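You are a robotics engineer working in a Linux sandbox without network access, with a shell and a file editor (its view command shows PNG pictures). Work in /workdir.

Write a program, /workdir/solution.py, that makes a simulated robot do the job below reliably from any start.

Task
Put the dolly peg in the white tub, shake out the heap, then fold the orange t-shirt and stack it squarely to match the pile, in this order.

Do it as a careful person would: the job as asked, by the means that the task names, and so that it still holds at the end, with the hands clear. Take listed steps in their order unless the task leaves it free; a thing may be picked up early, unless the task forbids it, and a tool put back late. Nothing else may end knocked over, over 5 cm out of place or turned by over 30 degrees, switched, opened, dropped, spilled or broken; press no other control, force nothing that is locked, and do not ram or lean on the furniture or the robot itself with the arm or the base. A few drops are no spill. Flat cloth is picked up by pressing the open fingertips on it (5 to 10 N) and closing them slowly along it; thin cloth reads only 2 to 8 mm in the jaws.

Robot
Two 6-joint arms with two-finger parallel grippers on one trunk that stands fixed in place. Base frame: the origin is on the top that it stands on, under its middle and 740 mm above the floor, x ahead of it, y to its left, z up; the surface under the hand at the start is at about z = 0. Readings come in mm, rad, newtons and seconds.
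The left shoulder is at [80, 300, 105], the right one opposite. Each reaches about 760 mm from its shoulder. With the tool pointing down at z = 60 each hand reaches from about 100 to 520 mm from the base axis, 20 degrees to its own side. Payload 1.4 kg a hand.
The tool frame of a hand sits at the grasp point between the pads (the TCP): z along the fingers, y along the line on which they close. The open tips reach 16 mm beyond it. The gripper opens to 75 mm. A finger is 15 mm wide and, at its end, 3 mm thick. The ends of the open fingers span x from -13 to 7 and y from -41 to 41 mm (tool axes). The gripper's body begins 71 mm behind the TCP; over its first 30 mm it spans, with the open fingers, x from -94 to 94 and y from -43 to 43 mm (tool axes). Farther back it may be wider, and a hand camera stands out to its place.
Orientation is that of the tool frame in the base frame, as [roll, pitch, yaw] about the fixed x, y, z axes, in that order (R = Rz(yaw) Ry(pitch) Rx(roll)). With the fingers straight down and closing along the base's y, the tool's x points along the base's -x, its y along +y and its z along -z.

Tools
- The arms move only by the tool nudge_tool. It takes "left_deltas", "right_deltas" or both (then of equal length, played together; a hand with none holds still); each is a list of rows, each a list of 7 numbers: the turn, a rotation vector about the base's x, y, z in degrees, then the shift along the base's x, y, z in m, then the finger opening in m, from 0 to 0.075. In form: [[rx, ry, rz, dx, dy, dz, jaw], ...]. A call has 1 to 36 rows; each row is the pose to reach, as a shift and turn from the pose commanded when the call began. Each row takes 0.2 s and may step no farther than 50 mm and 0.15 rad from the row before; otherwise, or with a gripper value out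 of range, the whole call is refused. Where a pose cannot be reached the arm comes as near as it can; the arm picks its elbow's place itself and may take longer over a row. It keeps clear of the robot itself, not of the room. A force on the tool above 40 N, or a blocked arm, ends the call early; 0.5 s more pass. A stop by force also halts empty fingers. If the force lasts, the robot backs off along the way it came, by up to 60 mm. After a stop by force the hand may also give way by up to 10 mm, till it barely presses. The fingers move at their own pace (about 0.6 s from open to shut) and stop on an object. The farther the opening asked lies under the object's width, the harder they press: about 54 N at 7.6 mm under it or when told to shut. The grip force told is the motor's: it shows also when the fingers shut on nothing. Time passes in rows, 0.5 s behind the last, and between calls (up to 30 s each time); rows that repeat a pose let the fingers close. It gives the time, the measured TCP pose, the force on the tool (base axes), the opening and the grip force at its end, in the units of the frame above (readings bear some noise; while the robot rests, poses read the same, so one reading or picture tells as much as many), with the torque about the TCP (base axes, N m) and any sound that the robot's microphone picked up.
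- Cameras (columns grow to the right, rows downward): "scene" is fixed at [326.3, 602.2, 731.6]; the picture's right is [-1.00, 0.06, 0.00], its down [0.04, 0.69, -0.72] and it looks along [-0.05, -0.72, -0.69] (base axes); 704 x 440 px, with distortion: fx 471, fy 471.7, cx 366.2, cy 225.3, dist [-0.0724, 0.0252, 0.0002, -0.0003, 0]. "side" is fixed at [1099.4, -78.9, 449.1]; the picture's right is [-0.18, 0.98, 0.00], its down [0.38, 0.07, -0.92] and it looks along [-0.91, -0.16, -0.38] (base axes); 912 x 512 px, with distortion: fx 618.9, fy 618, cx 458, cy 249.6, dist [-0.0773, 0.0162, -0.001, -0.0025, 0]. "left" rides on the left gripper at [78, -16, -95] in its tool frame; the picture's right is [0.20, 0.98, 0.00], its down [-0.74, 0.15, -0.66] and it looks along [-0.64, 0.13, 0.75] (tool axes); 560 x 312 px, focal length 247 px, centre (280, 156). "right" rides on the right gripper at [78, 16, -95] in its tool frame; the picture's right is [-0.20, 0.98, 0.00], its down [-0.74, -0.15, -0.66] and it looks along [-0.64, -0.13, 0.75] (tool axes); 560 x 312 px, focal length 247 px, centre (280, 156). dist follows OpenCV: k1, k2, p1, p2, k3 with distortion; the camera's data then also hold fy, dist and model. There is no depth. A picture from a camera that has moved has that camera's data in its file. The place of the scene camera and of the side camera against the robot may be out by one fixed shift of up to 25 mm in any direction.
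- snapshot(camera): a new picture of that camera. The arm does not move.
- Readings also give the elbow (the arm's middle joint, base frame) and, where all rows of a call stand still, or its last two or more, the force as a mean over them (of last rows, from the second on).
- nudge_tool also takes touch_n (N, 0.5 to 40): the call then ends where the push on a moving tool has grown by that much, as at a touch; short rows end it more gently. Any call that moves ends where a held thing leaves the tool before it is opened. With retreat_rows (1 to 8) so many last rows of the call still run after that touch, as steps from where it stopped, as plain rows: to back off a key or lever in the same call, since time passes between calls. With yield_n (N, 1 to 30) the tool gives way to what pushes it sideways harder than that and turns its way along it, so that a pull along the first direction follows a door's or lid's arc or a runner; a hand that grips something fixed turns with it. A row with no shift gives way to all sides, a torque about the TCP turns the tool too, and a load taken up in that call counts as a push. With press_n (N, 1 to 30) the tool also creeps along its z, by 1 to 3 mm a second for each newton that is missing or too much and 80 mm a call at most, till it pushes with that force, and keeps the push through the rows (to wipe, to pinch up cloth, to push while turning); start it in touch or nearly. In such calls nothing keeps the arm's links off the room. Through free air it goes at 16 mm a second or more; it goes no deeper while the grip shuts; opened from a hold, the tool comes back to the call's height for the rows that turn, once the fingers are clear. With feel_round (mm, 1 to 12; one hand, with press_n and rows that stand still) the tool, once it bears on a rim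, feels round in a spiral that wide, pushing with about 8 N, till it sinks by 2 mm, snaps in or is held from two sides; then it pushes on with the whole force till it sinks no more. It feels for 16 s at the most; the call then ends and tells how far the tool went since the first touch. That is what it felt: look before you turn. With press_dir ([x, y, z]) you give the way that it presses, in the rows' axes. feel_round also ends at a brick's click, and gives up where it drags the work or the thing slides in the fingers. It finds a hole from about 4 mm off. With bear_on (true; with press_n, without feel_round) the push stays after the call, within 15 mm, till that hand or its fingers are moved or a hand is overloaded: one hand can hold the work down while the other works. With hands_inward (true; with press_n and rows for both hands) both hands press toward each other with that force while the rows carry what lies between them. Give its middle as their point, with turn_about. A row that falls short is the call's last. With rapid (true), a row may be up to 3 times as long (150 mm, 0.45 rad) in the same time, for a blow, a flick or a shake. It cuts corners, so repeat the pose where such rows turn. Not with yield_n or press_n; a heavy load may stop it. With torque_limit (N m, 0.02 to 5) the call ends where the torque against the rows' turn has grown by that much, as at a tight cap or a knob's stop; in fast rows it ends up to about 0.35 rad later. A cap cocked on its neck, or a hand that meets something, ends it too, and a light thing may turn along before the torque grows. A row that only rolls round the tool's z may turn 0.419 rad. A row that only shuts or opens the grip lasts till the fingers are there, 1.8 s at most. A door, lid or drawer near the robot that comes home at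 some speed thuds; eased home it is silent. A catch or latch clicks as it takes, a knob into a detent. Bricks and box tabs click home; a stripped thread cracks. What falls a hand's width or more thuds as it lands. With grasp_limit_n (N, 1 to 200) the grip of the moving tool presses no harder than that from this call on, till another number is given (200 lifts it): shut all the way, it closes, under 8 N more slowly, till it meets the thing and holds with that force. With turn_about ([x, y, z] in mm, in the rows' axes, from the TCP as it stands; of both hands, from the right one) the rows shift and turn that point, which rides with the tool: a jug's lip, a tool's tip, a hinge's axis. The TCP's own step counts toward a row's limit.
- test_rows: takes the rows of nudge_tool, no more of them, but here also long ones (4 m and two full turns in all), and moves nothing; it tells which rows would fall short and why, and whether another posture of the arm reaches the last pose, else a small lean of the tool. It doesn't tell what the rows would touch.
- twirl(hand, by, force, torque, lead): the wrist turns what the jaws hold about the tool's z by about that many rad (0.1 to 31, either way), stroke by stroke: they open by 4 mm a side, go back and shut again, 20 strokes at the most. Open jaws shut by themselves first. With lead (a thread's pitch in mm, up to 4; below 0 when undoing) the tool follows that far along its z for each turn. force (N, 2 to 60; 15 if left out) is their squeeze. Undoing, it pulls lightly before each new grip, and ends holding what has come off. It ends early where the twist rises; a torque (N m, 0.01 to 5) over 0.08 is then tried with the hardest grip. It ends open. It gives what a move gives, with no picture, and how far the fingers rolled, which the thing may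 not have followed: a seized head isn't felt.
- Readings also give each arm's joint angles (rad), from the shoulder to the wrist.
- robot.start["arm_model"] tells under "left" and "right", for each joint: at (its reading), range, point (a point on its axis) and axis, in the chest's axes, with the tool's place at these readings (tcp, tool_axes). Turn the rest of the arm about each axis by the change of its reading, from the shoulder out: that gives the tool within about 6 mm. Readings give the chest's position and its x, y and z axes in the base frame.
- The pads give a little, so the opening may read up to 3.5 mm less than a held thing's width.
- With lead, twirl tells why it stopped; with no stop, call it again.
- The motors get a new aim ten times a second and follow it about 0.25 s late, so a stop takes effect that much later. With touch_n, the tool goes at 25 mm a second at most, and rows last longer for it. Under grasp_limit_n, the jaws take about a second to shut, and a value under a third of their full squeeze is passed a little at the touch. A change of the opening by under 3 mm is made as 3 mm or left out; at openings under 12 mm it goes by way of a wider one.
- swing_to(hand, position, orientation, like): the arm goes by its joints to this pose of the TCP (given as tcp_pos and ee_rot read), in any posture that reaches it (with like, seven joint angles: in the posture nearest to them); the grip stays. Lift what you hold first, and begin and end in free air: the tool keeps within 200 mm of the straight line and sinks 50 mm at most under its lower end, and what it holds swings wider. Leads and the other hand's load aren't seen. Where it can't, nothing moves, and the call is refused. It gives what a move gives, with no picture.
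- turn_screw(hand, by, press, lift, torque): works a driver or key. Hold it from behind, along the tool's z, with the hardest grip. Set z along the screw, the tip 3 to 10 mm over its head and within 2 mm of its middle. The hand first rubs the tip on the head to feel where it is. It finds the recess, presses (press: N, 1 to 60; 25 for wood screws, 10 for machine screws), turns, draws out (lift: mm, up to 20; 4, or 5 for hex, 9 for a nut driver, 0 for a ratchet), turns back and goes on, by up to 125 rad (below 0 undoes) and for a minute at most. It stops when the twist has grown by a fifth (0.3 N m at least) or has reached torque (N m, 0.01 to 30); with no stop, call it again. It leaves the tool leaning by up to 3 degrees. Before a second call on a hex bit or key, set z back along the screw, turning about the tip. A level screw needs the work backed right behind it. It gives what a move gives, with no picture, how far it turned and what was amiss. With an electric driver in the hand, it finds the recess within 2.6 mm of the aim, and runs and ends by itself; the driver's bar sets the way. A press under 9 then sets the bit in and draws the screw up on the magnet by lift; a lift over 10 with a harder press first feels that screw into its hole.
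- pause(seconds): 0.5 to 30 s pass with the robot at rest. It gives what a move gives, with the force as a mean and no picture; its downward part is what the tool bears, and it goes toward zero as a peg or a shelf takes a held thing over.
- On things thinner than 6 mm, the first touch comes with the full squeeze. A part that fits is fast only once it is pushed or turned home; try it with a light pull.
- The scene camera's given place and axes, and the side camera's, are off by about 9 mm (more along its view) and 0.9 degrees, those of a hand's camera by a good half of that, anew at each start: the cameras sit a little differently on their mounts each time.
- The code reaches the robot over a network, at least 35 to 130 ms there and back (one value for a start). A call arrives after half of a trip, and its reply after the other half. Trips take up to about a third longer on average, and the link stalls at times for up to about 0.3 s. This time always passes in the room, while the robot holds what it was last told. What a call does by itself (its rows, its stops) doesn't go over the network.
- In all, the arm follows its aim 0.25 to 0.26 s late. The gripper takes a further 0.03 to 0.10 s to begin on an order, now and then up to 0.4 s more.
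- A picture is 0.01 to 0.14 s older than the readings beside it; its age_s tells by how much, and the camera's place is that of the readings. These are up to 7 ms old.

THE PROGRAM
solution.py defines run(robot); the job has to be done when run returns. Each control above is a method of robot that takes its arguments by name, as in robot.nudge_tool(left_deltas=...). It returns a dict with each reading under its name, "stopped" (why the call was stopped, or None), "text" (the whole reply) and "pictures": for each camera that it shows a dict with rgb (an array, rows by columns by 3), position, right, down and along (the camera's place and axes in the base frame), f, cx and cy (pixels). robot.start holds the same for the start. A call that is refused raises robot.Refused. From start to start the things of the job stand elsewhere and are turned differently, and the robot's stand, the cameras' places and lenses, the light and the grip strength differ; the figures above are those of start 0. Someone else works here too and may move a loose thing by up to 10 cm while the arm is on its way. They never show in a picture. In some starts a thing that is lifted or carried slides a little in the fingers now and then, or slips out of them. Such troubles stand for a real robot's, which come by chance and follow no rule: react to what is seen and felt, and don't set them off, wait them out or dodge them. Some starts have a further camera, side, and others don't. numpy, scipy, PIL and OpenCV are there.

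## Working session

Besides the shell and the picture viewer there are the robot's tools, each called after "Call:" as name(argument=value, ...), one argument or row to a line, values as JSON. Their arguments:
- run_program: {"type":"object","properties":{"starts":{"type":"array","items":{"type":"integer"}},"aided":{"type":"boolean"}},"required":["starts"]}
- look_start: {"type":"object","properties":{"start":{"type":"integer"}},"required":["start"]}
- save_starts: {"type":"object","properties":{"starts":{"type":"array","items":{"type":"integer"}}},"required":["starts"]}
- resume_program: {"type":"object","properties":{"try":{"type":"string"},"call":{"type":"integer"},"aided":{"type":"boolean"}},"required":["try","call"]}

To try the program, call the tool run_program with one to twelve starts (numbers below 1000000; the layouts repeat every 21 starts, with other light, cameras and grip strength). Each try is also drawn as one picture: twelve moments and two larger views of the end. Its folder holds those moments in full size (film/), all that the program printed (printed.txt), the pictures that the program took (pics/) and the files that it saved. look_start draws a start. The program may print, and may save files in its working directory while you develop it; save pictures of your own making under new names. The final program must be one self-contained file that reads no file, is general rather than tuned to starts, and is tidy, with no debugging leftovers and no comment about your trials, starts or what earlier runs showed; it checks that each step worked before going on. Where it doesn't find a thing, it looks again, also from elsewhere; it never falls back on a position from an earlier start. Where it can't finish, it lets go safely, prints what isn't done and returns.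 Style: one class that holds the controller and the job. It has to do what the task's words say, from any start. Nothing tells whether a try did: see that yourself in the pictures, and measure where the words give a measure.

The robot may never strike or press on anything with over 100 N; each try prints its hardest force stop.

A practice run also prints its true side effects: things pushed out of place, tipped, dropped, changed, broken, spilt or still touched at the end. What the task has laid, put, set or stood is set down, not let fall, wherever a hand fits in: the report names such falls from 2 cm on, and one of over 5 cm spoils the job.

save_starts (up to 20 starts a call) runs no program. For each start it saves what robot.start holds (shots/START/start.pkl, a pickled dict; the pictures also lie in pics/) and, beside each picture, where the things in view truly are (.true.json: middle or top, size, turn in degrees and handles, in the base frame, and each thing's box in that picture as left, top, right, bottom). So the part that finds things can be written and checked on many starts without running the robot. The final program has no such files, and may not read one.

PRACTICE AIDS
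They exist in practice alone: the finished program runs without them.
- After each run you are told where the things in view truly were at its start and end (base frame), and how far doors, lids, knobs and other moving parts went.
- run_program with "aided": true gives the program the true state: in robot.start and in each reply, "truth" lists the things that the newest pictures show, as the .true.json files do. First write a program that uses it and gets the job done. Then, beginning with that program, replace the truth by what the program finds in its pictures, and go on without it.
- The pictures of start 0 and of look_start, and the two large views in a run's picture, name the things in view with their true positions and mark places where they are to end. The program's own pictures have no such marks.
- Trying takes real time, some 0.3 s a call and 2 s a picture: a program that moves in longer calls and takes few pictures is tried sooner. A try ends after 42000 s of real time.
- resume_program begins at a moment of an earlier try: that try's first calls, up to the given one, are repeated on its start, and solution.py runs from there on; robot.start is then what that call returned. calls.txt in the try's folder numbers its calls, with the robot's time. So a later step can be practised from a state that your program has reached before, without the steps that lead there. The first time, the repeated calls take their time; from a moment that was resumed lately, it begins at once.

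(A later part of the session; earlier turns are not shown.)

View /workdir/view/a.png

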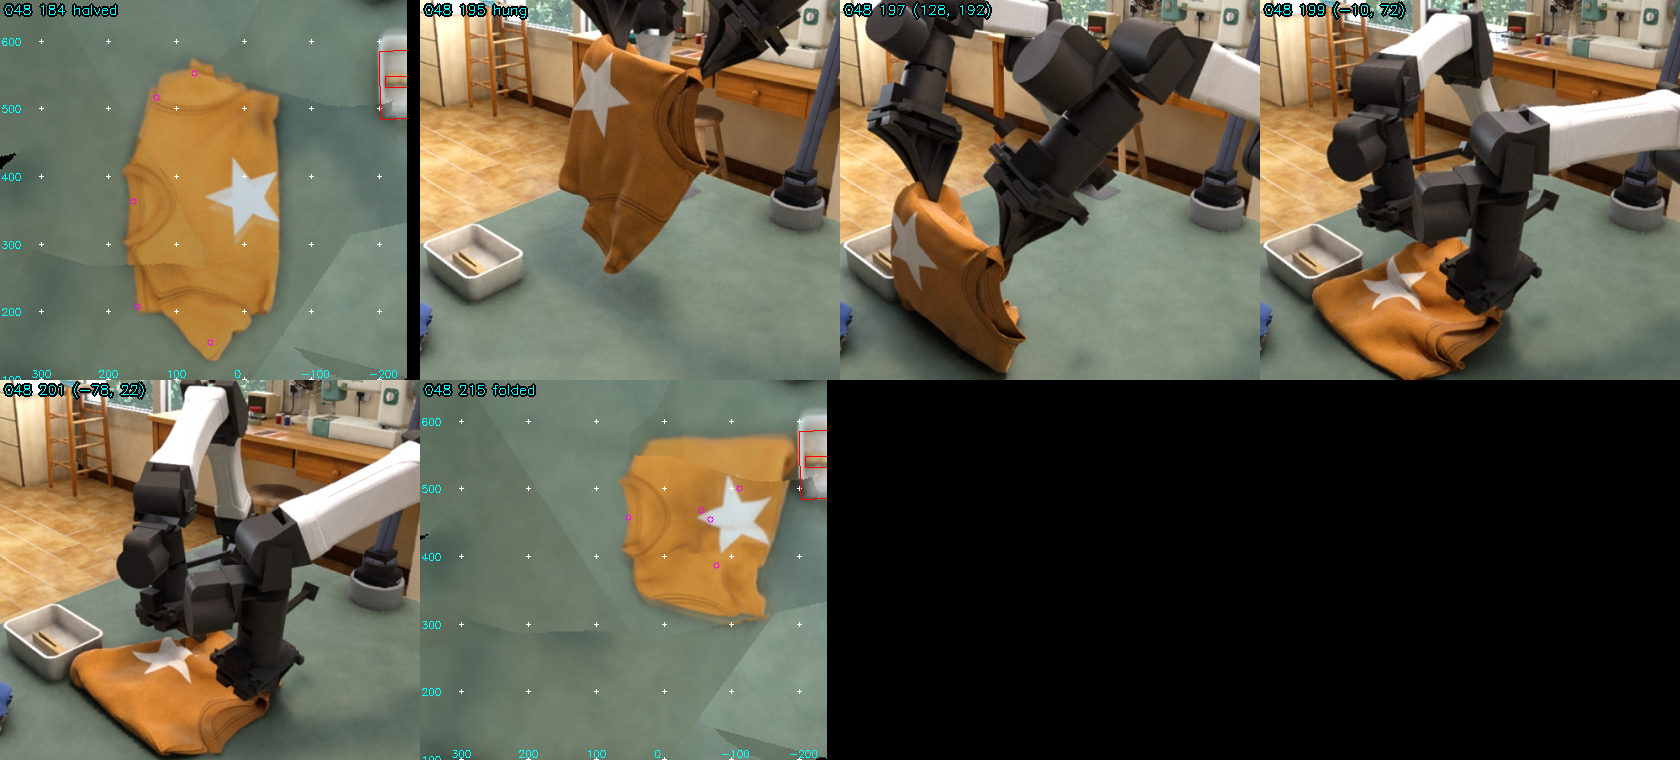

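```bash
cd /workdir && ls && wc -l src/*.py dev/*.py && cat src/00_head.py src/10_kin.py src/20_motion.py
```

```text
backup
dev
pics
queue.txt
runs
shots
solution.py
src
start0
view
    82 src/00_head.py
   130 src/10_kin.py
   158 src/20_motion.py
   213 src/30_vision.py
    80 src/40_peg.py
   131 src/50_cloth.py
   174 src/60_unfold.py
   102 src/70_fold.py
   154 src/80_pile.py
    32 src/90_job.py
    92 dev/base.py
    44 dev/cal.py
    40 dev/cal2.py
    33 dev/cal3.py
    17 dev/col.py
    38 dev/coll.py
    21 dev/cov.py
    42 dev/design.py
    42 dev/design2.py
    10 dev/dr.py
    16 dev/dry.py
    22 dev/dyn.py
    11 dev/ed.py
    17 dev/exp.py
    23 dev/full.py
    43 dev/h.py
    29 dev/kin.py
    10 dev/lab.py
   226 dev/lib.py
    12 dev/looks.py
    43 dev/mock.py
    18 dev/montage.py
    17 dev/orth.py
    16 dev/ov.py
    34 dev/plan.py
    11 dev/rel.py
    28 dev/show.py
     8 dev/sides.py
    21 dev/stage.py
    14 dev/strokes.py
    20 dev/sv.py
    20 dev/touch.py
    15 dev/trk.py
    28 dev/x043.py
    32 dev/x044.py
    20 dev/xv.py
  2389 total
"""Peg into the tub, then shake out, fold and stack the t-shirt. Units are mm and rad."""
import re

import cv2
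import numpy as np
from scipy.ndimage import map_coordinates
from scipy.optimize import least_squares
from scipy.spatial.transform import Rotation

PI = np.pi
UP = np.array([0.0, 0.0, 1.0])
HANDS = ('left', 'right')
SIDE = {'left': 1, 'right': -1}

# Arm geometry.
BASE_X, BASE_Y, SHOULDER_R, SHOULDER_Z = 60.0, 300.0, 20.0, 105.0
UPPER_ARM, FOREARM, BEND, WRIST, HAND, HAND_OFFSET = 264.0, 252.3, 0.2402, 74.4, 165.9, 44.0
LOW = np.array([-2.583, -1.535, 0.035, -1.535, 0.035, -2.059])
HIGH = np.array([3.019, 2.059, 3.054, 1.535, 3.106, 2.059])
FRICTION = np.radians([0.35, 0.85, 1.0, 1.5, 0.95, 0.8])
STIFFNESS = np.array([80, 80, 80, 10, 10, 10]) * 1000.0
TIP, CLEAR = 16.0, 40.0
BODY = np.array([[94, y, z] for y in (-30, 30) for z in (-107, -83)]
                + [[x, y, -71] for x in (-94, 20) for y in (-43, 43)]
                + [[-94, y, -240] for y in (-35, 35)], float)
# Balls (x, y, z, radius) that fill the gripper, the wrist, the forearm and the upper arm, each in its own axes.
BALLS = [np.array(part, float) for part in (
    [[-4, 0, -7, 18], [-30, 0, -48, 24], [-44, 32, -84, 18], [-44, -36, -84, 18], [-88, 0, -82, 24],
     [-44, 0, -132, 28], [117, -24, -110, 19], [60, -14, -126, 10], [15, -10, -145, 10]],
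    [[0, 0, 0, 30], [-45, 0, 0, 28], [-87, 0, -5, 32], [0, 0, -72, 40]],
    [[0, 0, -67, 34], [0, 0, -130, 37], [0, 0, -185, 38], [10, 0, -250, 58]],
    [[0, 0, 170, 45], [0, 0, 90, 45], [0, 0, 0, 55]])]
RADII = np.concatenate(BALLS)[:, 3]
# The same with the room that the hand and the wrist need from their own upper arm.
PADDED = RADII[:13] + np.where(np.arange(13) == 6, 2, 32)
MAST = np.array([[-5.0, 0, 35, 60], [-20, 0, 130, 45], [BASE_X, BASE_Y, 40, 55], [BASE_X, -BASE_Y, 40, 55]])

# Hand cameras.
FOCAL, CENTRE = 247.0, np.array([280.0, 156.0])
APEX = np.array([6.0, 0.0, TIP])
MAT = np.array([112.0, 131.0, 113.0])

# Postures from which a hand's camera overlooks the table; both arms share those for calibration.
SURVEY = [{'left': [-0.39, -0.36, 1.64, 1.32, 0.69, 1.92], 'right': [0.08, -0.07, 1.52, 1.4, 0.57, 1.9]},
          {'left': [-0.16, -0.04, 1.35, 1.37, 1.04, 1.36], 'right': [-0.13, -0.2, 1.51, 1.38, 1.03, 1.35]},
          {'left': [0.41, -0.04, 1.67, 1.36, 0.98, 1.23], 'right': [0.41, 0.37, 1.25, 0.95, 1.08, 1.4]}]
PARK = [-0.4, -0.5, 1.4, 1.45, 1.57, 0.0]
CALIBRATION = [[0.29, 0.10, 1.45, 1.40, 1.71, -0.67], [0.89, -0.49, 2.14, 1.16, 2.60, -1.70],
               [0.55, 0.55, 0.90, 1.24, 2.34, -1.84], [0.27, -0.15, 1.72, 1.32, 1.22, 0.49],
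               [-0.17, -0.26, 1.86, 1.39, 1.25, 1.66], [-0.41, -0.31, 2.01, 1.28, 0.51, 1.82]]

# The table top: roughly its right, left and near edges, and the grid of its map.
TABLE = np.array([-415.0, 398.0, -55.0])
CELL, ORIGIN, GRID = 2.0, np.array([0.0, -420.0]), (420, 500)
# The line (y) along which the shirt is laid out.
MIDDLE = 45.0
# The force (N) with which the fingertips are pressed on cloth, beyond the joints' friction.
PINCH = 5.0
# The pile: its height, how its weight spreads, how far off it can be pressed, and with what force (N).
PILE, GYRATION, REACH, PRESS = 42.0, 105.0, 712.0, 11.0
# How far before the pile a push begins.
STANDOFF = 42.0


class Mishap(RuntimeError):
    """A step went wrong in a way that a new look and a new try may mend."""


class Job:
    """The controller of the two arms and the job that they do."""

    def __init__(self, robot):
        self.robot, self.state = robot, robot.start
        self.error = {h: np.zeros(12) for h in HANDS}
        self.table = np.append(TABLE, 0.0)
        self.command = {h: self.reading(h) for h in HANDS}
        self.goal = {h: self.reading(h) for h in HANDS}
        self.lead = {h: np.zeros(6) for h in HANDS}
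        self.jaw = {h: 75.0 for h in HANDS}
        self.adrift = set()
        self.fingers, self.balance = {}, {h: np.ones(3) for h in HANDS}
        self.blocks, self.depth = {}, 0.0

    # ---- Kinematics ----

    @staticmethod
    def forward(hand, q):
        """Tool position and axes for joint angles (any number of sets)."""
        s, q = SIDE[hand], np.asarray(q, float)
        yaw, fore, lean = -s * q[..., 0], q[..., 1] + q[..., 2] - BEND, q[..., 1:4].sum(-1)
        r = SHOULDER_R + UPPER_ARM * np.sin(q[..., 1]) + FOREARM * np.sin(fore) + WRIST * np.sin(lean)
        z = SHOULDER_Z + UPPER_ARM * np.cos(q[..., 1]) + FOREARM * np.cos(fore) + WRIST * np.cos(lean)
        axes = Job.euler('ZYX', yaw, lean, s * (PI / 2 - q[..., 4])) @ Job.euler('ZYX', -s * q[..., 5], 0, 0)
        wrist = np.stack([BASE_X + r * np.cos(yaw), s * BASE_Y + r * np.sin(yaw), z], -1)
        return wrist + axes @ [HAND_OFFSET, 0, HAND], axes

    @staticmethod
    def inverse(hand, point, axes):
        """Joint angles for tool poses, and how far each stays from the limits."""
        s = SIDE[hand]
        w = point - axes @ [HAND_OFFSET, 0, HAND] - [BASE_X, s * BASE_Y, SHOULDER_Z]
        yaw = np.arctan2(w[..., 1], w[..., 0])
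        cos, sin = np.cos(yaw)[..., None], np.sin(yaw)[..., None]
        ahead = cos * axes[..., 0, :] + sin * axes[..., 1, :]
        across = cos * axes[..., 1, :] - sin * axes[..., 0, :]
        lean = (np.arctan2(ahead[..., 2], axes[..., 2, 2]) + PI / 4) % (2 * PI) - PI / 4
        r = np.hypot(w[..., 0], w[..., 1]) - SHOULDER_R - WRIST * np.sin(lean)
        z = w[..., 2] - WRIST * np.cos(lean)
        stretch = (r * r + z * z - UPPER_ARM ** 2 - FOREARM ** 2) / (2 * UPPER_ARM * FOREARM)
        elbow = np.arccos(np.clip(stretch, -1, 1))
        shoulder = np.arctan2(r, z) - np.arctan2(FOREARM * np.sin(elbow), UPPER_ARM + FOREARM * np.cos(elbow))
        q = np.stack([-s * yaw, shoulder, elbow + BEND, lean - shoulder - elbow - BEND,
                      PI / 2 + s * np.arcsin(np.clip(across[..., 2], -1, 1)),
                      -s * np.arctan2(across[..., 0], across[..., 1])], -1)
        bent = np.where(stretch > 1, 10 * (1 - stretch), elbow) - 0.2
        return q, np.minimum(np.minimum(q - LOW, HIGH - q).min(-1), bent)

    @staticmethod
    def euler(order, *angles):
        angles = np.stack(np.broadcast_arrays(*angles), -1)
        return Rotation.from_euler(order, angles.reshape(-1, 3)).as_matrix().reshape(angles.shape + (3,))

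    @staticmethod
    def tool(heading, pitch=0.0, roll=0.0):
        """Fingers down with the camera toward heading; pitch points them away from the camera."""
        return Job.euler('ZYX', heading + PI, PI - pitch, roll)

    @staticmethod
    def unit(angle):
        return np.array([np.cos(angle), np.sin(angle)])

    @staticmethod
    def heading(vector):
        return np.arctan2(vector[1], vector[0])

    @staticmethod
    def wrap(angle):
        return (angle + PI) % (2 * PI) - PI

    def balls(self, hand, q):
        """Centres of the balls that fill an arm."""
        s, q = SIDE[hand], np.asarray(q, float)
        point, axes = self.forward(hand, q)
        links = [self.euler('ZYX', -s * q[..., 0], lean, 0)
                 for lean in (q[..., 1:4].sum(-1), q[..., 1] + q[..., 2] - BEND, q[..., 1])]
        wrist = point - axes @ [HAND_OFFSET, 0, HAND]
        fourth = wrist - WRIST * links[0][..., 2]
        shoulder = fourth - FOREARM * links[1][..., 2] - UPPER_ARM * links[2][..., 2]
        return np.concatenate([origin[..., None, :] + (part[:, :3] * [1, s, 1]) @ np.swapaxes(frame, -1, -2)
                               for part, origin, frame in zip(BALLS, (point, wrist, fourth, shoulder), (axes, *links))], -2)

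    @staticmethod
    def gap(first, second, first_radii=RADII, second_radii=RADII):
        apart = np.linalg.norm(first[..., :, None, :] - second[..., None, :, :], axis=-1)
        return (apart - first_radii[:, None] - second_radii).min((-1, -2))

    def headroom(self, balls, radii):
        """The least distance of sets of balls from the things that stand on the table."""
        least = np.full(balls.shape[:-2], 100.0)
        for block in self.blocks.values():
            inside = (balls - np.append(block['centre'], 0)) @ self.euler('ZYX', block['along'], 0, 0)
            beyond = abs(inside) - [block['length'] / 2, block['width'] / 2, block['height']]
            apart = np.linalg.norm(np.maximum(beyond, 0), axis=-1) + np.minimum(beyond.max(-1), 0)
            least = np.minimum(least, (apart - radii).min(-1))
        return least

    def crowding(self, q):
        """By how much postures come too near to the robot itself and to the things on the table."""
        balls = {h: self.balls(h, q[h]) for h in q}
        short = sum(np.maximum(-self.gap(b[..., :13, :], b[..., -3:, :], PADDED, RADII[-3:]), 0)
                    + np.maximum(20 - self.gap(b[..., :13, :], MAST[:, :3], RADII[:13], MAST[:, 3]), 0)
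                    + np.maximum(12 - self.headroom(b[..., 1:13, :], RADII[1:13]), 0) for b in balls.values())
        both = [balls[h] if h in q else self.balls(h, self.goal[h]) for h in HANDS]
        return short + np.maximum(CLEAR - self.gap(*both), 0)

    def postures(self, points, wanted, near=None, level=False, floor=10.0, ahead=0.0):
        """Joint angles that bring hands to points, clear of each other, with tools nearest to the wanted axes.

        With near, they keep close to those angles; with level, the two fingertips of a hand are equally high;
        with ahead, the points lie that far beyond the grasp points.
        """
        rng = np.random.default_rng(0)

        def rate(hand, axes):
            point = points[hand] - ahead * axes[..., 2]
            q, margin = self.inverse(hand, point, axes)
            cost = ((axes - wanted[hand]) ** 2).sum((1, 2)) + 100 * np.maximum(0.12 - margin, 0)
            cost += 0.3 * np.maximum(floor - (point[:, 2:] + axes[:, 2] @ BODY.T).min(1), 0)
            cost += 150 * level * axes[:, 2, 1] ** 2
            return q, cost if near is None else cost + 0.2 * ((q - near[hand]) ** 2).sum(1)

        best = {}
        for hand in points:
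            tries = np.concatenate([wanted[hand][None], Rotation.random(3000, random_state=1).as_matrix()])
            best[hand] = tries[np.argsort(rate(hand, tries)[1])[:4]]
        for spread in (0.35, 0.25, 0.15, 0.1, 0.05, 0.03, 0.015):
            tries, q, cost = {}, {}, 0
            for hand in points:
                turns = rng.normal(0, spread, (4, 150, 3)) * (rng.random((4, 150, 1)) < 0.75)
                turns[:, 0] = 0
                tries[hand] = Rotation.from_rotvec(turns.reshape(-1, 3)).as_matrix() @ np.repeat(best[hand], 150, 0)
                q[hand], own = rate(hand, tries[hand])
                cost = cost + own
            order = np.argsort(cost + 0.06 * self.crowding(q))
            best = {h: tries[h][order[:4]] for h in points}
        for hand in points:
            if self.inverse(hand, points[hand] - ahead * best[hand][0][:, 2], best[hand][0])[1] < 0:
                raise Mishap(f'the {hand} hand does not reach {np.round(points[hand])}')
        return {h: q[h][order[0]] for h in points}

    def posture(self, hand, point, wanted, **options):
        return self.postures({hand: np.asarray(point, float)}, {hand: wanted}, **options)[hand]

    # ---- Motion ----

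    def reading(self, hand):
        return np.delete(np.array(self.state[hand + '_joint angles'], float), 2)

    def joints(self, hand):
        return self.reading(hand) + self.error[hand][:6]

    def place(self, hand):
        """Where the tool is."""
        return self.forward(hand, self.joints(hand))[0]

    def tips(self, hand):
        """Where the fingertips are."""
        point, axes = self.forward(hand, self.joints(hand))
        return point + TIP * axes[:, 2]

    def aim(self, hand):
        """The pose that the tool was last sent to."""
        return self.forward(hand, self.goal[hand])

    def width(self, hand):
        return self.state[hand + '_grip_width']

    def send(self, commands, jaws, **options):
        """Plays rows of joint commands and openings; goes on after a row that falls only a little short."""
        rows, rapid = {}, False
        for hand, q in commands.items():
            points, axes = self.forward(hand, np.vstack([self.command[hand], q]))
            turns = Rotation.from_matrix(axes @ axes[0].T)
            steps = np.linalg.norm(np.diff(points, axis=0), axis=1)
            rapid |= bool(steps.max() > 49.5 or (turns[1:] * turns[:-1].inv()).magnitude().max() > 0.148)
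            rows[hand + '_deltas'] = np.c_[turns[1:].as_rotvec(degrees=True), (points[1:] - points[0]) / 1000,
                                           np.asarray(jaws[hand]) / 1000].round(7).tolist()
        self.state = self.robot.nudge_tool(**rows, **options, rapid=rapid)
        text, count = self.state['text'], len(q)
        ended = re.search(r'(?:stopped in|as the arm can:) row (\d+)', text)
        played = min(int(ended[1]), count) if ended else count
        for hand, q in commands.items():
            self.command[hand], self.jaw[hand] = q[played - 1], jaws[hand][played - 1]
        if not ended and not self.state['stopped']:
            return
        self.adrift.update(commands)
        short = np.array(re.findall(r'short by ([\d.]+) mm and ([\d.]+) rad', text), float)
        if self.state['stopped'] or not len(short) or (short > [12, 0.15]).any():
            for hand in HANDS if self.state['stopped'] else commands:
                if self.state['stopped']:
                    self.command[hand] = self.reading(hand)
                self.goal[hand], self.lead[hand] = self.command[hand] + self.error[hand][:6], np.zeros(6)
            raise Mishap('a move was cut short')
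        if played < count:
            self.send({h: q[played:] for h, q in commands.items()}, {h: j[played:] for h, j in jaws.items()}, **options)

    def move(self, ways, jaws=None, step=30.0, hold=0, rows=1):
        """Leads the hands together through their postures, commanding ahead of the joints' friction."""
        paths = {h: [self.goal[h]] for h in ways}
        for leg in zip(*(np.reshape(way, (-1, 6)) for way in ways.values())):
            count = rows
            for hand, q in zip(ways, leg):
                points, axes = self.forward(hand, np.linspace(paths[hand][-1], q, 9))
                turn = Rotation.from_matrix(axes[1:] @ axes[:-1].transpose(0, 2, 1)).magnitude().max()
                shift = np.linalg.norm(np.diff(points, axis=0), axis=1).max()
                count = max(count, int(np.ceil(8 * shift / step)), int(np.ceil(8 * turn / min(0.1 + step / 400, 0.33))))
            for hand, q in zip(ways, leg):
                paths[hand] += list(np.linspace(paths[hand][-1], q, count + 1)[1:])
        commands, openings = {}, {}
        for hand, path in paths.items():
            jaw = (jaws or {}).get(hand, self.jaw[hand])
            openings[hand] = [*np.linspace(self.jaw[hand], jaw, len(path))[1:], *[jaw] * hold]
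            commands[hand] = []
            for q in path[1:] + path[-1:] * hold:
                self.lead[hand] = np.clip(self.lead[hand] + 3 * (q - self.goal[hand]), -FRICTION, FRICTION)
                self.goal[hand] = q
                commands[hand].append(self.joint_command(hand))
        for first in range(0, len(commands[hand]), 36):
            part = slice(first, first + 36)
            self.send({h: commands[h][part] for h in ways}, {h: openings[h][part] for h in ways})

    def joint_command(self, hand):
        q = self.goal[hand] - self.error[hand][:6] + self.lead[hand]
        return np.clip(q, LOW + [0, 0, BEND + 0.05, 0, 0, 0] + 0.01, HIGH - 0.01)

    def settle(self, hands, within=3.0):
        """Takes out what friction has left of the way to the goal."""
        hands = [h for h in hands if np.linalg.norm(self.place(h) - self.aim(h)[0]) > within]
        for hand in hands:
            miss, pull = self.goal[hand] - self.joints(hand), self.command[hand] - self.reading(hand)
            ahead = np.sign(miss) * np.clip(pull * np.sign(miss), FRICTION, 2 * FRICTION)
            self.lead[hand] = np.where(abs(miss) < 0.003, pull - miss, ahead)
        if hands:
            self.send({h: [self.joint_command(h)] for h in hands}, {h: [self.jaw[h]] for h in hands})

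    def shifted(self, shifts, postures=None):
        """Postures (the last goals, unless others are given) with the tools moved by shifts."""
        postures, points, axes, moved = postures or self.goal, {}, {}, {}
        for hand, shift in shifts.items():
            point, axes[hand] = self.forward(hand, postures[hand])
            points[hand] = point + shift
            moved[hand], margin = self.inverse(hand, points[hand], axes[hand])
            if margin < 0.05:
                del moved[hand]
        if len(moved) == len(shifts) and (self.crowding(moved) < 8 or max(s[2] for s in shifts.values()) < 0):
            return moved
        return self.postures(points, axes, near=postures)

    def touch_down(self, postures, depth):
        """Goes to postures and from there gently down by a depth."""
        ways = {}
        for hand, q in postures.items():
            point, axes = self.forward(hand, q)
            ways[hand] = [q, *self.inverse(hand, point - np.outer([0.4, 0.7, 1], depth * UP), axes)[0]]
        self.move(ways, step=22, hold=1)

    def load(self, hand, q, force):
        """How far the joints' command must lie beyond a posture for the tool to push with a force."""
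        point, axes = self.forward(hand, q + np.r_[np.zeros((1, 6)), 1e-3 * np.eye(6)])
        tips = point + TIP * axes[..., 2]
        return (tips[1:] - tips[0]) / 1e-3 @ force / STIFFNESS

    def set_jaws(self, jaws):
        self.send({h: [self.command[h]] for h in jaws}, {h: [jaw] for h, jaw in jaws.items()})

    def rise(self, hands, height=170.0):
        """Lifts hands straight up to a height."""
        low = {h: (height - self.aim(h)[0][2]) * UP for h in hands if self.aim(h)[0][2] < height - 5}
        if low:
            self.move(self.shifted(low), step=60)

    def withdraw(self):
        """Lifts both hands clear of the work."""
        for _ in range(3):
            try:
                self.rise(HANDS)
                break
            except Mishap:
                pass
        for hand in list(self.adrift):
            self.regain(hand)

    def travel(self, postures, jaws=None, hold=0):
        """Moves through free air, and takes the way up again where it is cut short."""
        for step in (90, 45, 30):
            try:
                return self.move(postures, jaws, step=step, hold=hold)
            except Mishap:
                self.withdraw()
        raise RuntimeError('an arm is stuck')

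    def regain(self, hand):
        """Sets the command anew after a move that was cut short, since rows count from the command."""
        point, axes = self.forward(hand, self.command[hand])
        try:
            self.state = self.robot.swing_to(hand=hand, position=point.tolist(),
                                             orientation=Rotation.from_matrix(axes).as_euler('xyz').tolist())
            self.adrift.discard(hand)
        except self.robot.Refused:
            pass
```

```bash
cd /workdir && cat src/30_vision.py src/40_peg.py
```

```text
    # ---- Cameras ----

    def view(self, hand):
        picture = self.robot.snapshot(camera=hand)['pictures'][hand]
        rgb = cv2.GaussianBlur(picture['rgb'].astype(np.float32), (0, 0), 0.7)
        return {'hand': hand, 'rgb': rgb * self.balance[hand], 'reading': self.reading(hand),
                'shut': self.width(hand) < 1, 'arms': [self.balls(h, self.joints(h)) for h in HANDS]}

    @staticmethod
    def mount(hand, error):
        """Place and axes (right, down, along) of a hand's camera in the tool frame."""
        s = SIDE[hand]
        axes = Job.euler('ZYX', PI / 2 - s * 0.2043, 0, 0) @ Job.euler('ZYX', 0, 0, -0.7168)
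        return np.array([78, -16 * s, -95]) + error[9:12], Rotation.from_rotvec(error[6:9]).as_matrix() @ axes

    def camera(self, hand, reading, error):
        point, axes = self.forward(hand, reading + error[:6])
        shift, turn = self.mount(hand, error)
        return point + axes @ shift, axes @ turn

    def eye(self, view):
        return self.camera(view['hand'], view['reading'], self.error[view['hand']])

    def project(self, view, points):
        centre, axes = self.eye(view)
        seen = (points - centre) @ axes
        pixels = CENTRE + FOCAL * seen[..., :2] / np.maximum(seen[..., 2:], 1)
        return np.where(seen[..., 2:] > 1, pixels, -1e4)

    @staticmethod
    def tint(rgb, plus, minus):
        return (rgb[..., plus] - rgb[..., minus]) / (rgb.sum(-1) + 30)

    def table_edges(self, view):
        """Two points (edge number, column, row) of each table edge that a view shows."""
        green, red = self.tint(view['rgb'], 1, 0), view['rgb'][..., 0]
        level, across, found = np.median(green[green > 0.02]), np.arange(-36, 36, 0.5), []
        (right, left, near), rng = TABLE, np.random.default_rng(0)
        for edge, (first, last, outward) in enumerate((((near, right, 0), (1100, right, 0), (0, -1, 0)),
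                                                       ((near, left, 0), (1100, left, 0), (0, 1, 0)),
                                                       ((near, right, 0), (near, left, 0), (-1, 0, 0)))):
            points = np.linspace(first, last, 200)
            pixels = self.project(view, points)
            inside = (abs(pixels - CENTRE) < CENTRE + 25).all(1)
            if inside.sum() < 5:
                continue
            start, end = pixels[inside][[0, -1]]
            along = (end - start) / np.linalg.norm(end - start)
            normal = np.array([-along[1], along[0]])
            normal *= np.sign(normal @ (self.project(view, points[inside][0] + outward) - start))
            steps = []
            for s in np.arange(0, np.linalg.norm(end - start), 4):
                scan = (start + s * along + across[:, None] * normal - 0.5).T[::-1]
                g, r = (map_coordinates(layer, scan, order=1, cval=np.nan) for layer in (green, red))
                for j in 12 + np.nonzero((g[12:-13] > 0.35 * level) & (g[13:-12] <= 0.35 * level))[0]:
                    if (g[j - 11:j - 4].min() > 0.5 * level and g[j + 5:j + 11].max() < -0.02
                            and r[j:j + 6].max() > r[j - 10:j - 5].mean() + 15):
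                        rise = np.clip(np.diff(r[j - 4:j + 5]), 0, None) ** 2
                        steps.append((s, np.average(across[j - 4:j + 4] + 0.25, weights=rise)))
            if len(steps) < 12:
                continue
            s, off = np.array(steps).T
            pairs = [p for p in rng.choice(len(s), (60, 2)) if abs(s[p[0]] - s[p[1]]) > 15]
            fits = [abs(off - np.polyval(np.polyfit(s[p], off[p], 1), s)) < 1 for p in pairs]
            good = max(fits, key=np.sum, default=s < 0)
            if good.sum() >= 12:
                line = np.polyfit(s[good], off[good], 1)
                for at in s[good].mean() + s[good].std() * np.array([-1, 1]):
                    found.append((edge, *(start + at * along + np.polyval(line, at) * normal)))
        return found

    def find_fingers(self, hand, views):
        """Keeps the outline of the shut fingers, which are dark in every view; gives their tip's pixel."""
        light = np.median([np.maximum(self.tint(v['rgb'], 1, 0) * 12, self.tint(v['rgb'], 0, 2) * 4)
                           for v in views], 0)
        _, labels = cv2.connectedComponents(cv2.morphologyEx(np.uint8(light < 0.45), cv2.MORPH_OPEN, np.ones((2, 2))))
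        mask = labels == labels[280, 280]
        rows, columns = np.nonzero(mask[100:, 250:310])
        top = rows < rows.min() + 3
        self.fingers[hand] = cv2.dilate(np.uint8(mask), np.ones((9, 9))) > 0
        return np.array([250.5 + columns[top].mean(), 100.0 + rows.min()])

    def calibrate(self):
        """Finds the joints' offsets and the cameras' seats from the table's edges and the fingertips."""
        views = []
        self.move(self.shifted(dict.fromkeys(HANDS, 120 * UP)), dict.fromkeys(HANDS, 0.0), step=60)
        for postures in [dict.fromkeys(HANDS, q) for q in CALIBRATION] + SURVEY[:1]:
            self.travel(postures, hold=3)
            views += [self.view(h) for h in HANDS]
        self.fit_calibration(views)

    def fit_calibration(self, views):
        tips, seen = {}, {}
        for hand in HANDS:
            own = [v for v in views if v['hand'] == hand]
            mat = np.median([np.nanmedian(self.from_above(v, v['rgb'])[40:380, 60:450], (0, 1)) for v in own], 0)
            self.balance[hand] = np.float32(MAT / mat)
            for v in own:
                v['rgb'] *= self.balance[hand]
            tips[hand] = self.find_fingers(hand, own)
            seen[hand] = np.array([[*v['reading'], *e] for v in own for e in self.table_edges(v)]).reshape(-1, 9)
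        spread = np.r_[np.tile([0.012, 0.01, 0.012, 0.03, 0.03, 0.03, 0.006, 0.006, 0.006, 3, 3, 3], 2), 8, 8, 8, 0.01]

        def misses(x):
            table, turn, out = TABLE + x[24:27], self.euler('ZYX', x[27], 0, 0), []
            anchors = np.array([[0, table[0], 0], [0, table[1], 0], [table[2], 0, 0]]) @ turn.T
            for hand, error in zip(HANDS, x[:24].reshape(2, 12)):
                shift, axes = self.mount(hand, error)
                tip = (APEX - shift) @ axes
                out.append(CENTRE + FOCAL * tip[:2] / tip[2] - tips[hand])
                edge = seen[hand][:, 6].astype(int)
                centre, axes = self.camera(hand, seen[hand][:, :6], error)
                line = np.einsum('nji,nj->ni', axes, np.cross(anchors[edge] - centre, turn.T[edge // 2]))
                out.append(((line[:, :2] * (seen[hand][:, 7:] - CENTRE)).sum(1) + FOCAL * line[:, 2])
                           / np.hypot(line[:, 0], line[:, 1]))
            return np.concatenate(out)

        x = np.zeros(28)
        for scale in (4.0, 0.7):
            x = least_squares(lambda y: np.r_[np.arcsinh(misses(y) / scale) * scale / 0.7, y / spread],
                              x, x_scale=spread).x
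        self.error = dict(zip(HANDS, x[:24].reshape(2, 12)))
        self.table = np.append(TABLE + x[24:27], x[27])
        for hand in HANDS:
            self.goal[hand] = self.command[hand] - self.lead[hand] + self.error[hand][:6]
        return misses(x)

    def from_above(self, view, layer, height=3.0):
        """A layer of a view, drawn on the map's grid as if all lay at one height; NaN where it is unseen."""
        rows, columns = np.indices(GRID)
        points = np.dstack([ORIGIN[0] + CELL * columns, ORIGIN[1] + CELL * rows, np.full(GRID, height)])
        pixels = np.float32(self.project(view, points) - 0.5)
        return cv2.remap(np.float32(layer), pixels[..., 0], pixels[..., 1], cv2.INTER_LINEAR, borderValue=(np.nan,) * 3)

    def hidden(self, view):
        """The pixels of a view that show the robot itself."""
        rgb, (centre, axes) = view['rgb'], self.eye(view)
        if view['shut']:
            mask = np.uint8(self.fingers[view['hand']])
        else:
            grey = (self.tint(rgb, 1, 0) < 0.03) & (abs(self.tint(rgb, 0, 2)) < 0.15) & (rgb.sum(2) < 330)
            _, labels = cv2.connectedComponents(cv2.morphologyEx(np.uint8(grey), cv2.MORPH_OPEN, np.ones((3, 3))))
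            mask = cv2.dilate(np.uint8(np.isin(labels, labels[240:][labels[240:] > 0])), np.ones((7, 7)))
        for hand, balls in zip(HANDS, view['arms']):
            first = 13 if hand == view['hand'] else 0
            for ball, radius in zip(balls[first:], RADII[first:]):
                depth = (ball - centre) @ axes[:, 2]
                if depth > 0.5 * np.linalg.norm(ball - centre):
                    cv2.circle(mask, np.int32(self.project(view, ball)).tolist(), int(FOCAL * (radius + 12) / depth), 1, -1)
        return mask > 0

    def colours(self, view):
        """Masks of a view for the mat, pale wood, the orange cloth, white and blue."""
        rgb = np.minimum(view['rgb'], 255 * self.balance[view['hand']].min())
        warm, green = self.tint(rgb, 0, 2), self.tint(rgb, 1, 0)
        mat = (green > 0.022) & (abs(warm) < 0.1)
        light = rgb.sum(2) / (np.median(rgb[mat].sum(1)) if mat.sum() > 3000 else 300)
        mat &= light < 1.45
        return {'mat': mat, 'wood': ~mat & (warm > 0.075) & (green > -0.115) & (light > 0.8), 'orange': (warm > 0.15) & (green < -0.01),
                'white': ~mat & (abs(warm) <= 0.075) & (light > 0.75), 'pale': (warm < 0.13) & (light > 1.15),
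                'blue': (warm < -0.1) & (self.tint(rgb, 2, 1) > 0.04)}

    def chart(self, views, kinds, height=3.0):
        """Map of the table: 1 where the views show one of these colours, 0 where not, NaN where unseen."""
        rows, columns = np.indices(GRID)
        x, y = ORIGIN[0] + CELL * columns, ORIGIN[1] + CELL * rows
        total, weights = np.zeros(GRID), np.zeros(GRID)
        for view in views:
            colours, centre = self.colours(view), self.eye(view)[0]
            shown = np.where(self.hidden(view), np.nan, np.any([colours[k] for k in kinds], 0))
            layer = self.from_above(view, shown, height)
            weight = np.isfinite(layer) / ((x - centre[0]) ** 2 + (y - centre[1]) ** 2 + centre[2] ** 2) ** 2
            total, weights = total + weight * np.nan_to_num(layer), weights + weight
        across = y - self.table[3] * x
        total[(across < self.table[0] + 14) | (across > self.table[1] - 14)] = 0
        return total / np.where(weights > 0, weights, np.nan)

    @staticmethod
    def outlines(chart, least=300.0):
        """Outlines (mm) of the patches of a map, the largest first."""
        found = cv2.findContours(np.uint8(chart > 0.5), cv2.RETR_EXTERNAL, cv2.CHAIN_APPROX_NONE)[0]
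        found = [np.float32(ORIGIN + CELL * c[:, 0]) for c in found]
        return sorted((c for c in found if cv2.contourArea(c) > least), key=cv2.contourArea, reverse=True)

    def box(self, outline):
        """Centre, length, width and the heading of the long side of the least rectangle round an outline."""
        centre, (a, b), angle = cv2.minAreaRect(outline)
        along = (np.radians(angle) + (PI / 2 if b > a else 0)) % PI
        return {'centre': np.array(centre), 'length': max(a, b) + CELL, 'width': min(a, b) + CELL, 'along': along}

    def overlook(self, hand, spot, height, pixel=(280, 70)):
        """A posture from which the camera looks steeply down on a spot and shows it at a pixel."""
        ray = np.append((np.array(pixel) - CENTRE) / FOCAL, 1)
        target, seed = np.append(spot, 0), np.array([0.0, 0.3, 1.2, 1.2, 1.1, 1.6])
        error = np.append(np.zeros(6), self.error[hand][6:])

        def misses(q):
            centre, axes = self.camera(hand, q, error)
            sight = (target - centre) / np.linalg.norm(target - centre)
            return np.r_[(centre - target - height * UP) * [1, 1, 2], 900 * (axes @ ray / np.linalg.norm(ray) - sight),
                         25 * (q - seed)]

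        return least_squares(misses, seed, bounds=(LOW + [0.15, 0.15, 0.65, 0.15, 0.15, 0.15], HIGH - 0.15)).x

    def survey(self):
        """Views of the working area from both hands."""
        self.withdraw()
        views = []
        for postures in SURVEY[::-1]:
            self.travel(postures, dict.fromkeys(HANDS, 0.0), hold=3)
            views += [self.view(h) for h in HANDS]
        return views

    # ---- The peg and the tub ----

    def find_peg(self, views):
        for outline in self.outlines(self.chart(views, ['wood'], 9.0)):
            peg = self.box(outline)
            if 70 < peg['length'] < 150 and peg['width'] < 38:
                return peg
        return None

    def find_tub(self, views):
        white = cv2.morphologyEx(np.nan_to_num(self.chart(views, ['white'], 24.0)), cv2.MORPH_OPEN, np.ones((3, 3)))
        for outline in self.outlines(white, 3000):
            tub = self.box(outline)
            if 120 < tub['length'] < 190 and 85 < tub['width'] < 145 and cv2.contourArea(cv2.convexHull(outline)) > 11000:
                self.blocks['tub'] = {**tub, 'height': 45.0}
                return tub
        return None

    def search(self, name, find, spot=None, height=330.0):
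        """Looks for a thing with the right hand: above the spot where it was last seen, then over the table."""
        spots = [] if spot is None else [spot]
        for spot in spots + [(x, y) for x in (500, 700, 300) for y in (-260, -60)]:
            self.withdraw()
            views = []
            for pixel in ((160, 110), (400, 110)):
                self.travel({'right': self.overlook('right', spot, height, pixel)}, hold=3)
                views.append(self.view('right'))
            thing = find(views)
            if thing is not None:
                return thing
        raise RuntimeError(f'the {name} was not found')

    def across(self, thing, height):
        """The right hand's posture at a height over a long thing, to close across it."""
        outward = self.heading(thing['centre'] - [BASE_X, -BASE_Y])
        heading = thing['along'] + PI * (np.cos(thing['along'] - outward) > 0.25)
        return self.posture('right', np.append(thing['centre'], height), self.tool(heading))

    def take_peg(self, peg):
        """Closes the right hand on the peg; gives the tool's height at the grasp, or None."""
        self.move({'right': self.across(peg, 150.0)}, {'right': 75.0}, step=90)
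        for _ in range(4):
            self.move({'right': self.across(peg, 100.0)}, hold=2)
            seen = self.find_peg([self.view('right')])
            if seen is None or np.linalg.norm(seen['centre'] - peg['centre']) > 120:
                return None
            moved, peg = np.linalg.norm(seen['centre'] - peg['centre']), seen
            if moved < 12:
                break
        self.move({'right': self.across(peg, 70.0)}, {'right': 36.0}, rows=2, hold=1)
        self.settle(['right'])
        self.touch_down({'right': self.across(peg, TIP + 14)}, 22.0)
        self.move(self.shifted({'right': (self.place('right')[2] + 2 - self.aim('right')[0][2]) * UP}))
        self.send({'right': [self.command['right']] * 3}, {'right': [0.0] * 3}, grasp_limit_n=25)
        height = self.place('right')[2]
        self.rise(['right'], 110.0)
        return height if 8 < self.width('right') < 24 else None

    def put_peg_in_tub(self):
        tub = self.search('tub', self.find_tub)
        peg = None
        for _ in range(5):
            peg = self.search('peg', self.find_peg, None if peg is None else peg['centre'])
            if np.linalg.norm(peg['centre'] - tub['centre']) < 45:
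                return tub
            height = self.take_peg(peg)
            if height is not None:
                tub = self.search('tub', self.find_tub, tub['centre'])
                self.move({'right': self.across(tub, 150.0)}, step=60)
                self.move({'right': self.across(tub, 95.0)})
                self.settle(['right'])
                if self.width('right') > 8:
                    self.touch_down({'right': self.across(tub, height + 18)}, 18.0)
                    self.set_jaws({'right': 30.0})
                    peg = tub
            self.rise(['right'])
            self.send({'right': [self.command['right']]}, {'right': [0.0]}, grasp_limit_n=200)
            tub = self.search('tub', self.find_tub, tub['centre'])
        raise RuntimeError('the peg did not get into the tub')
```

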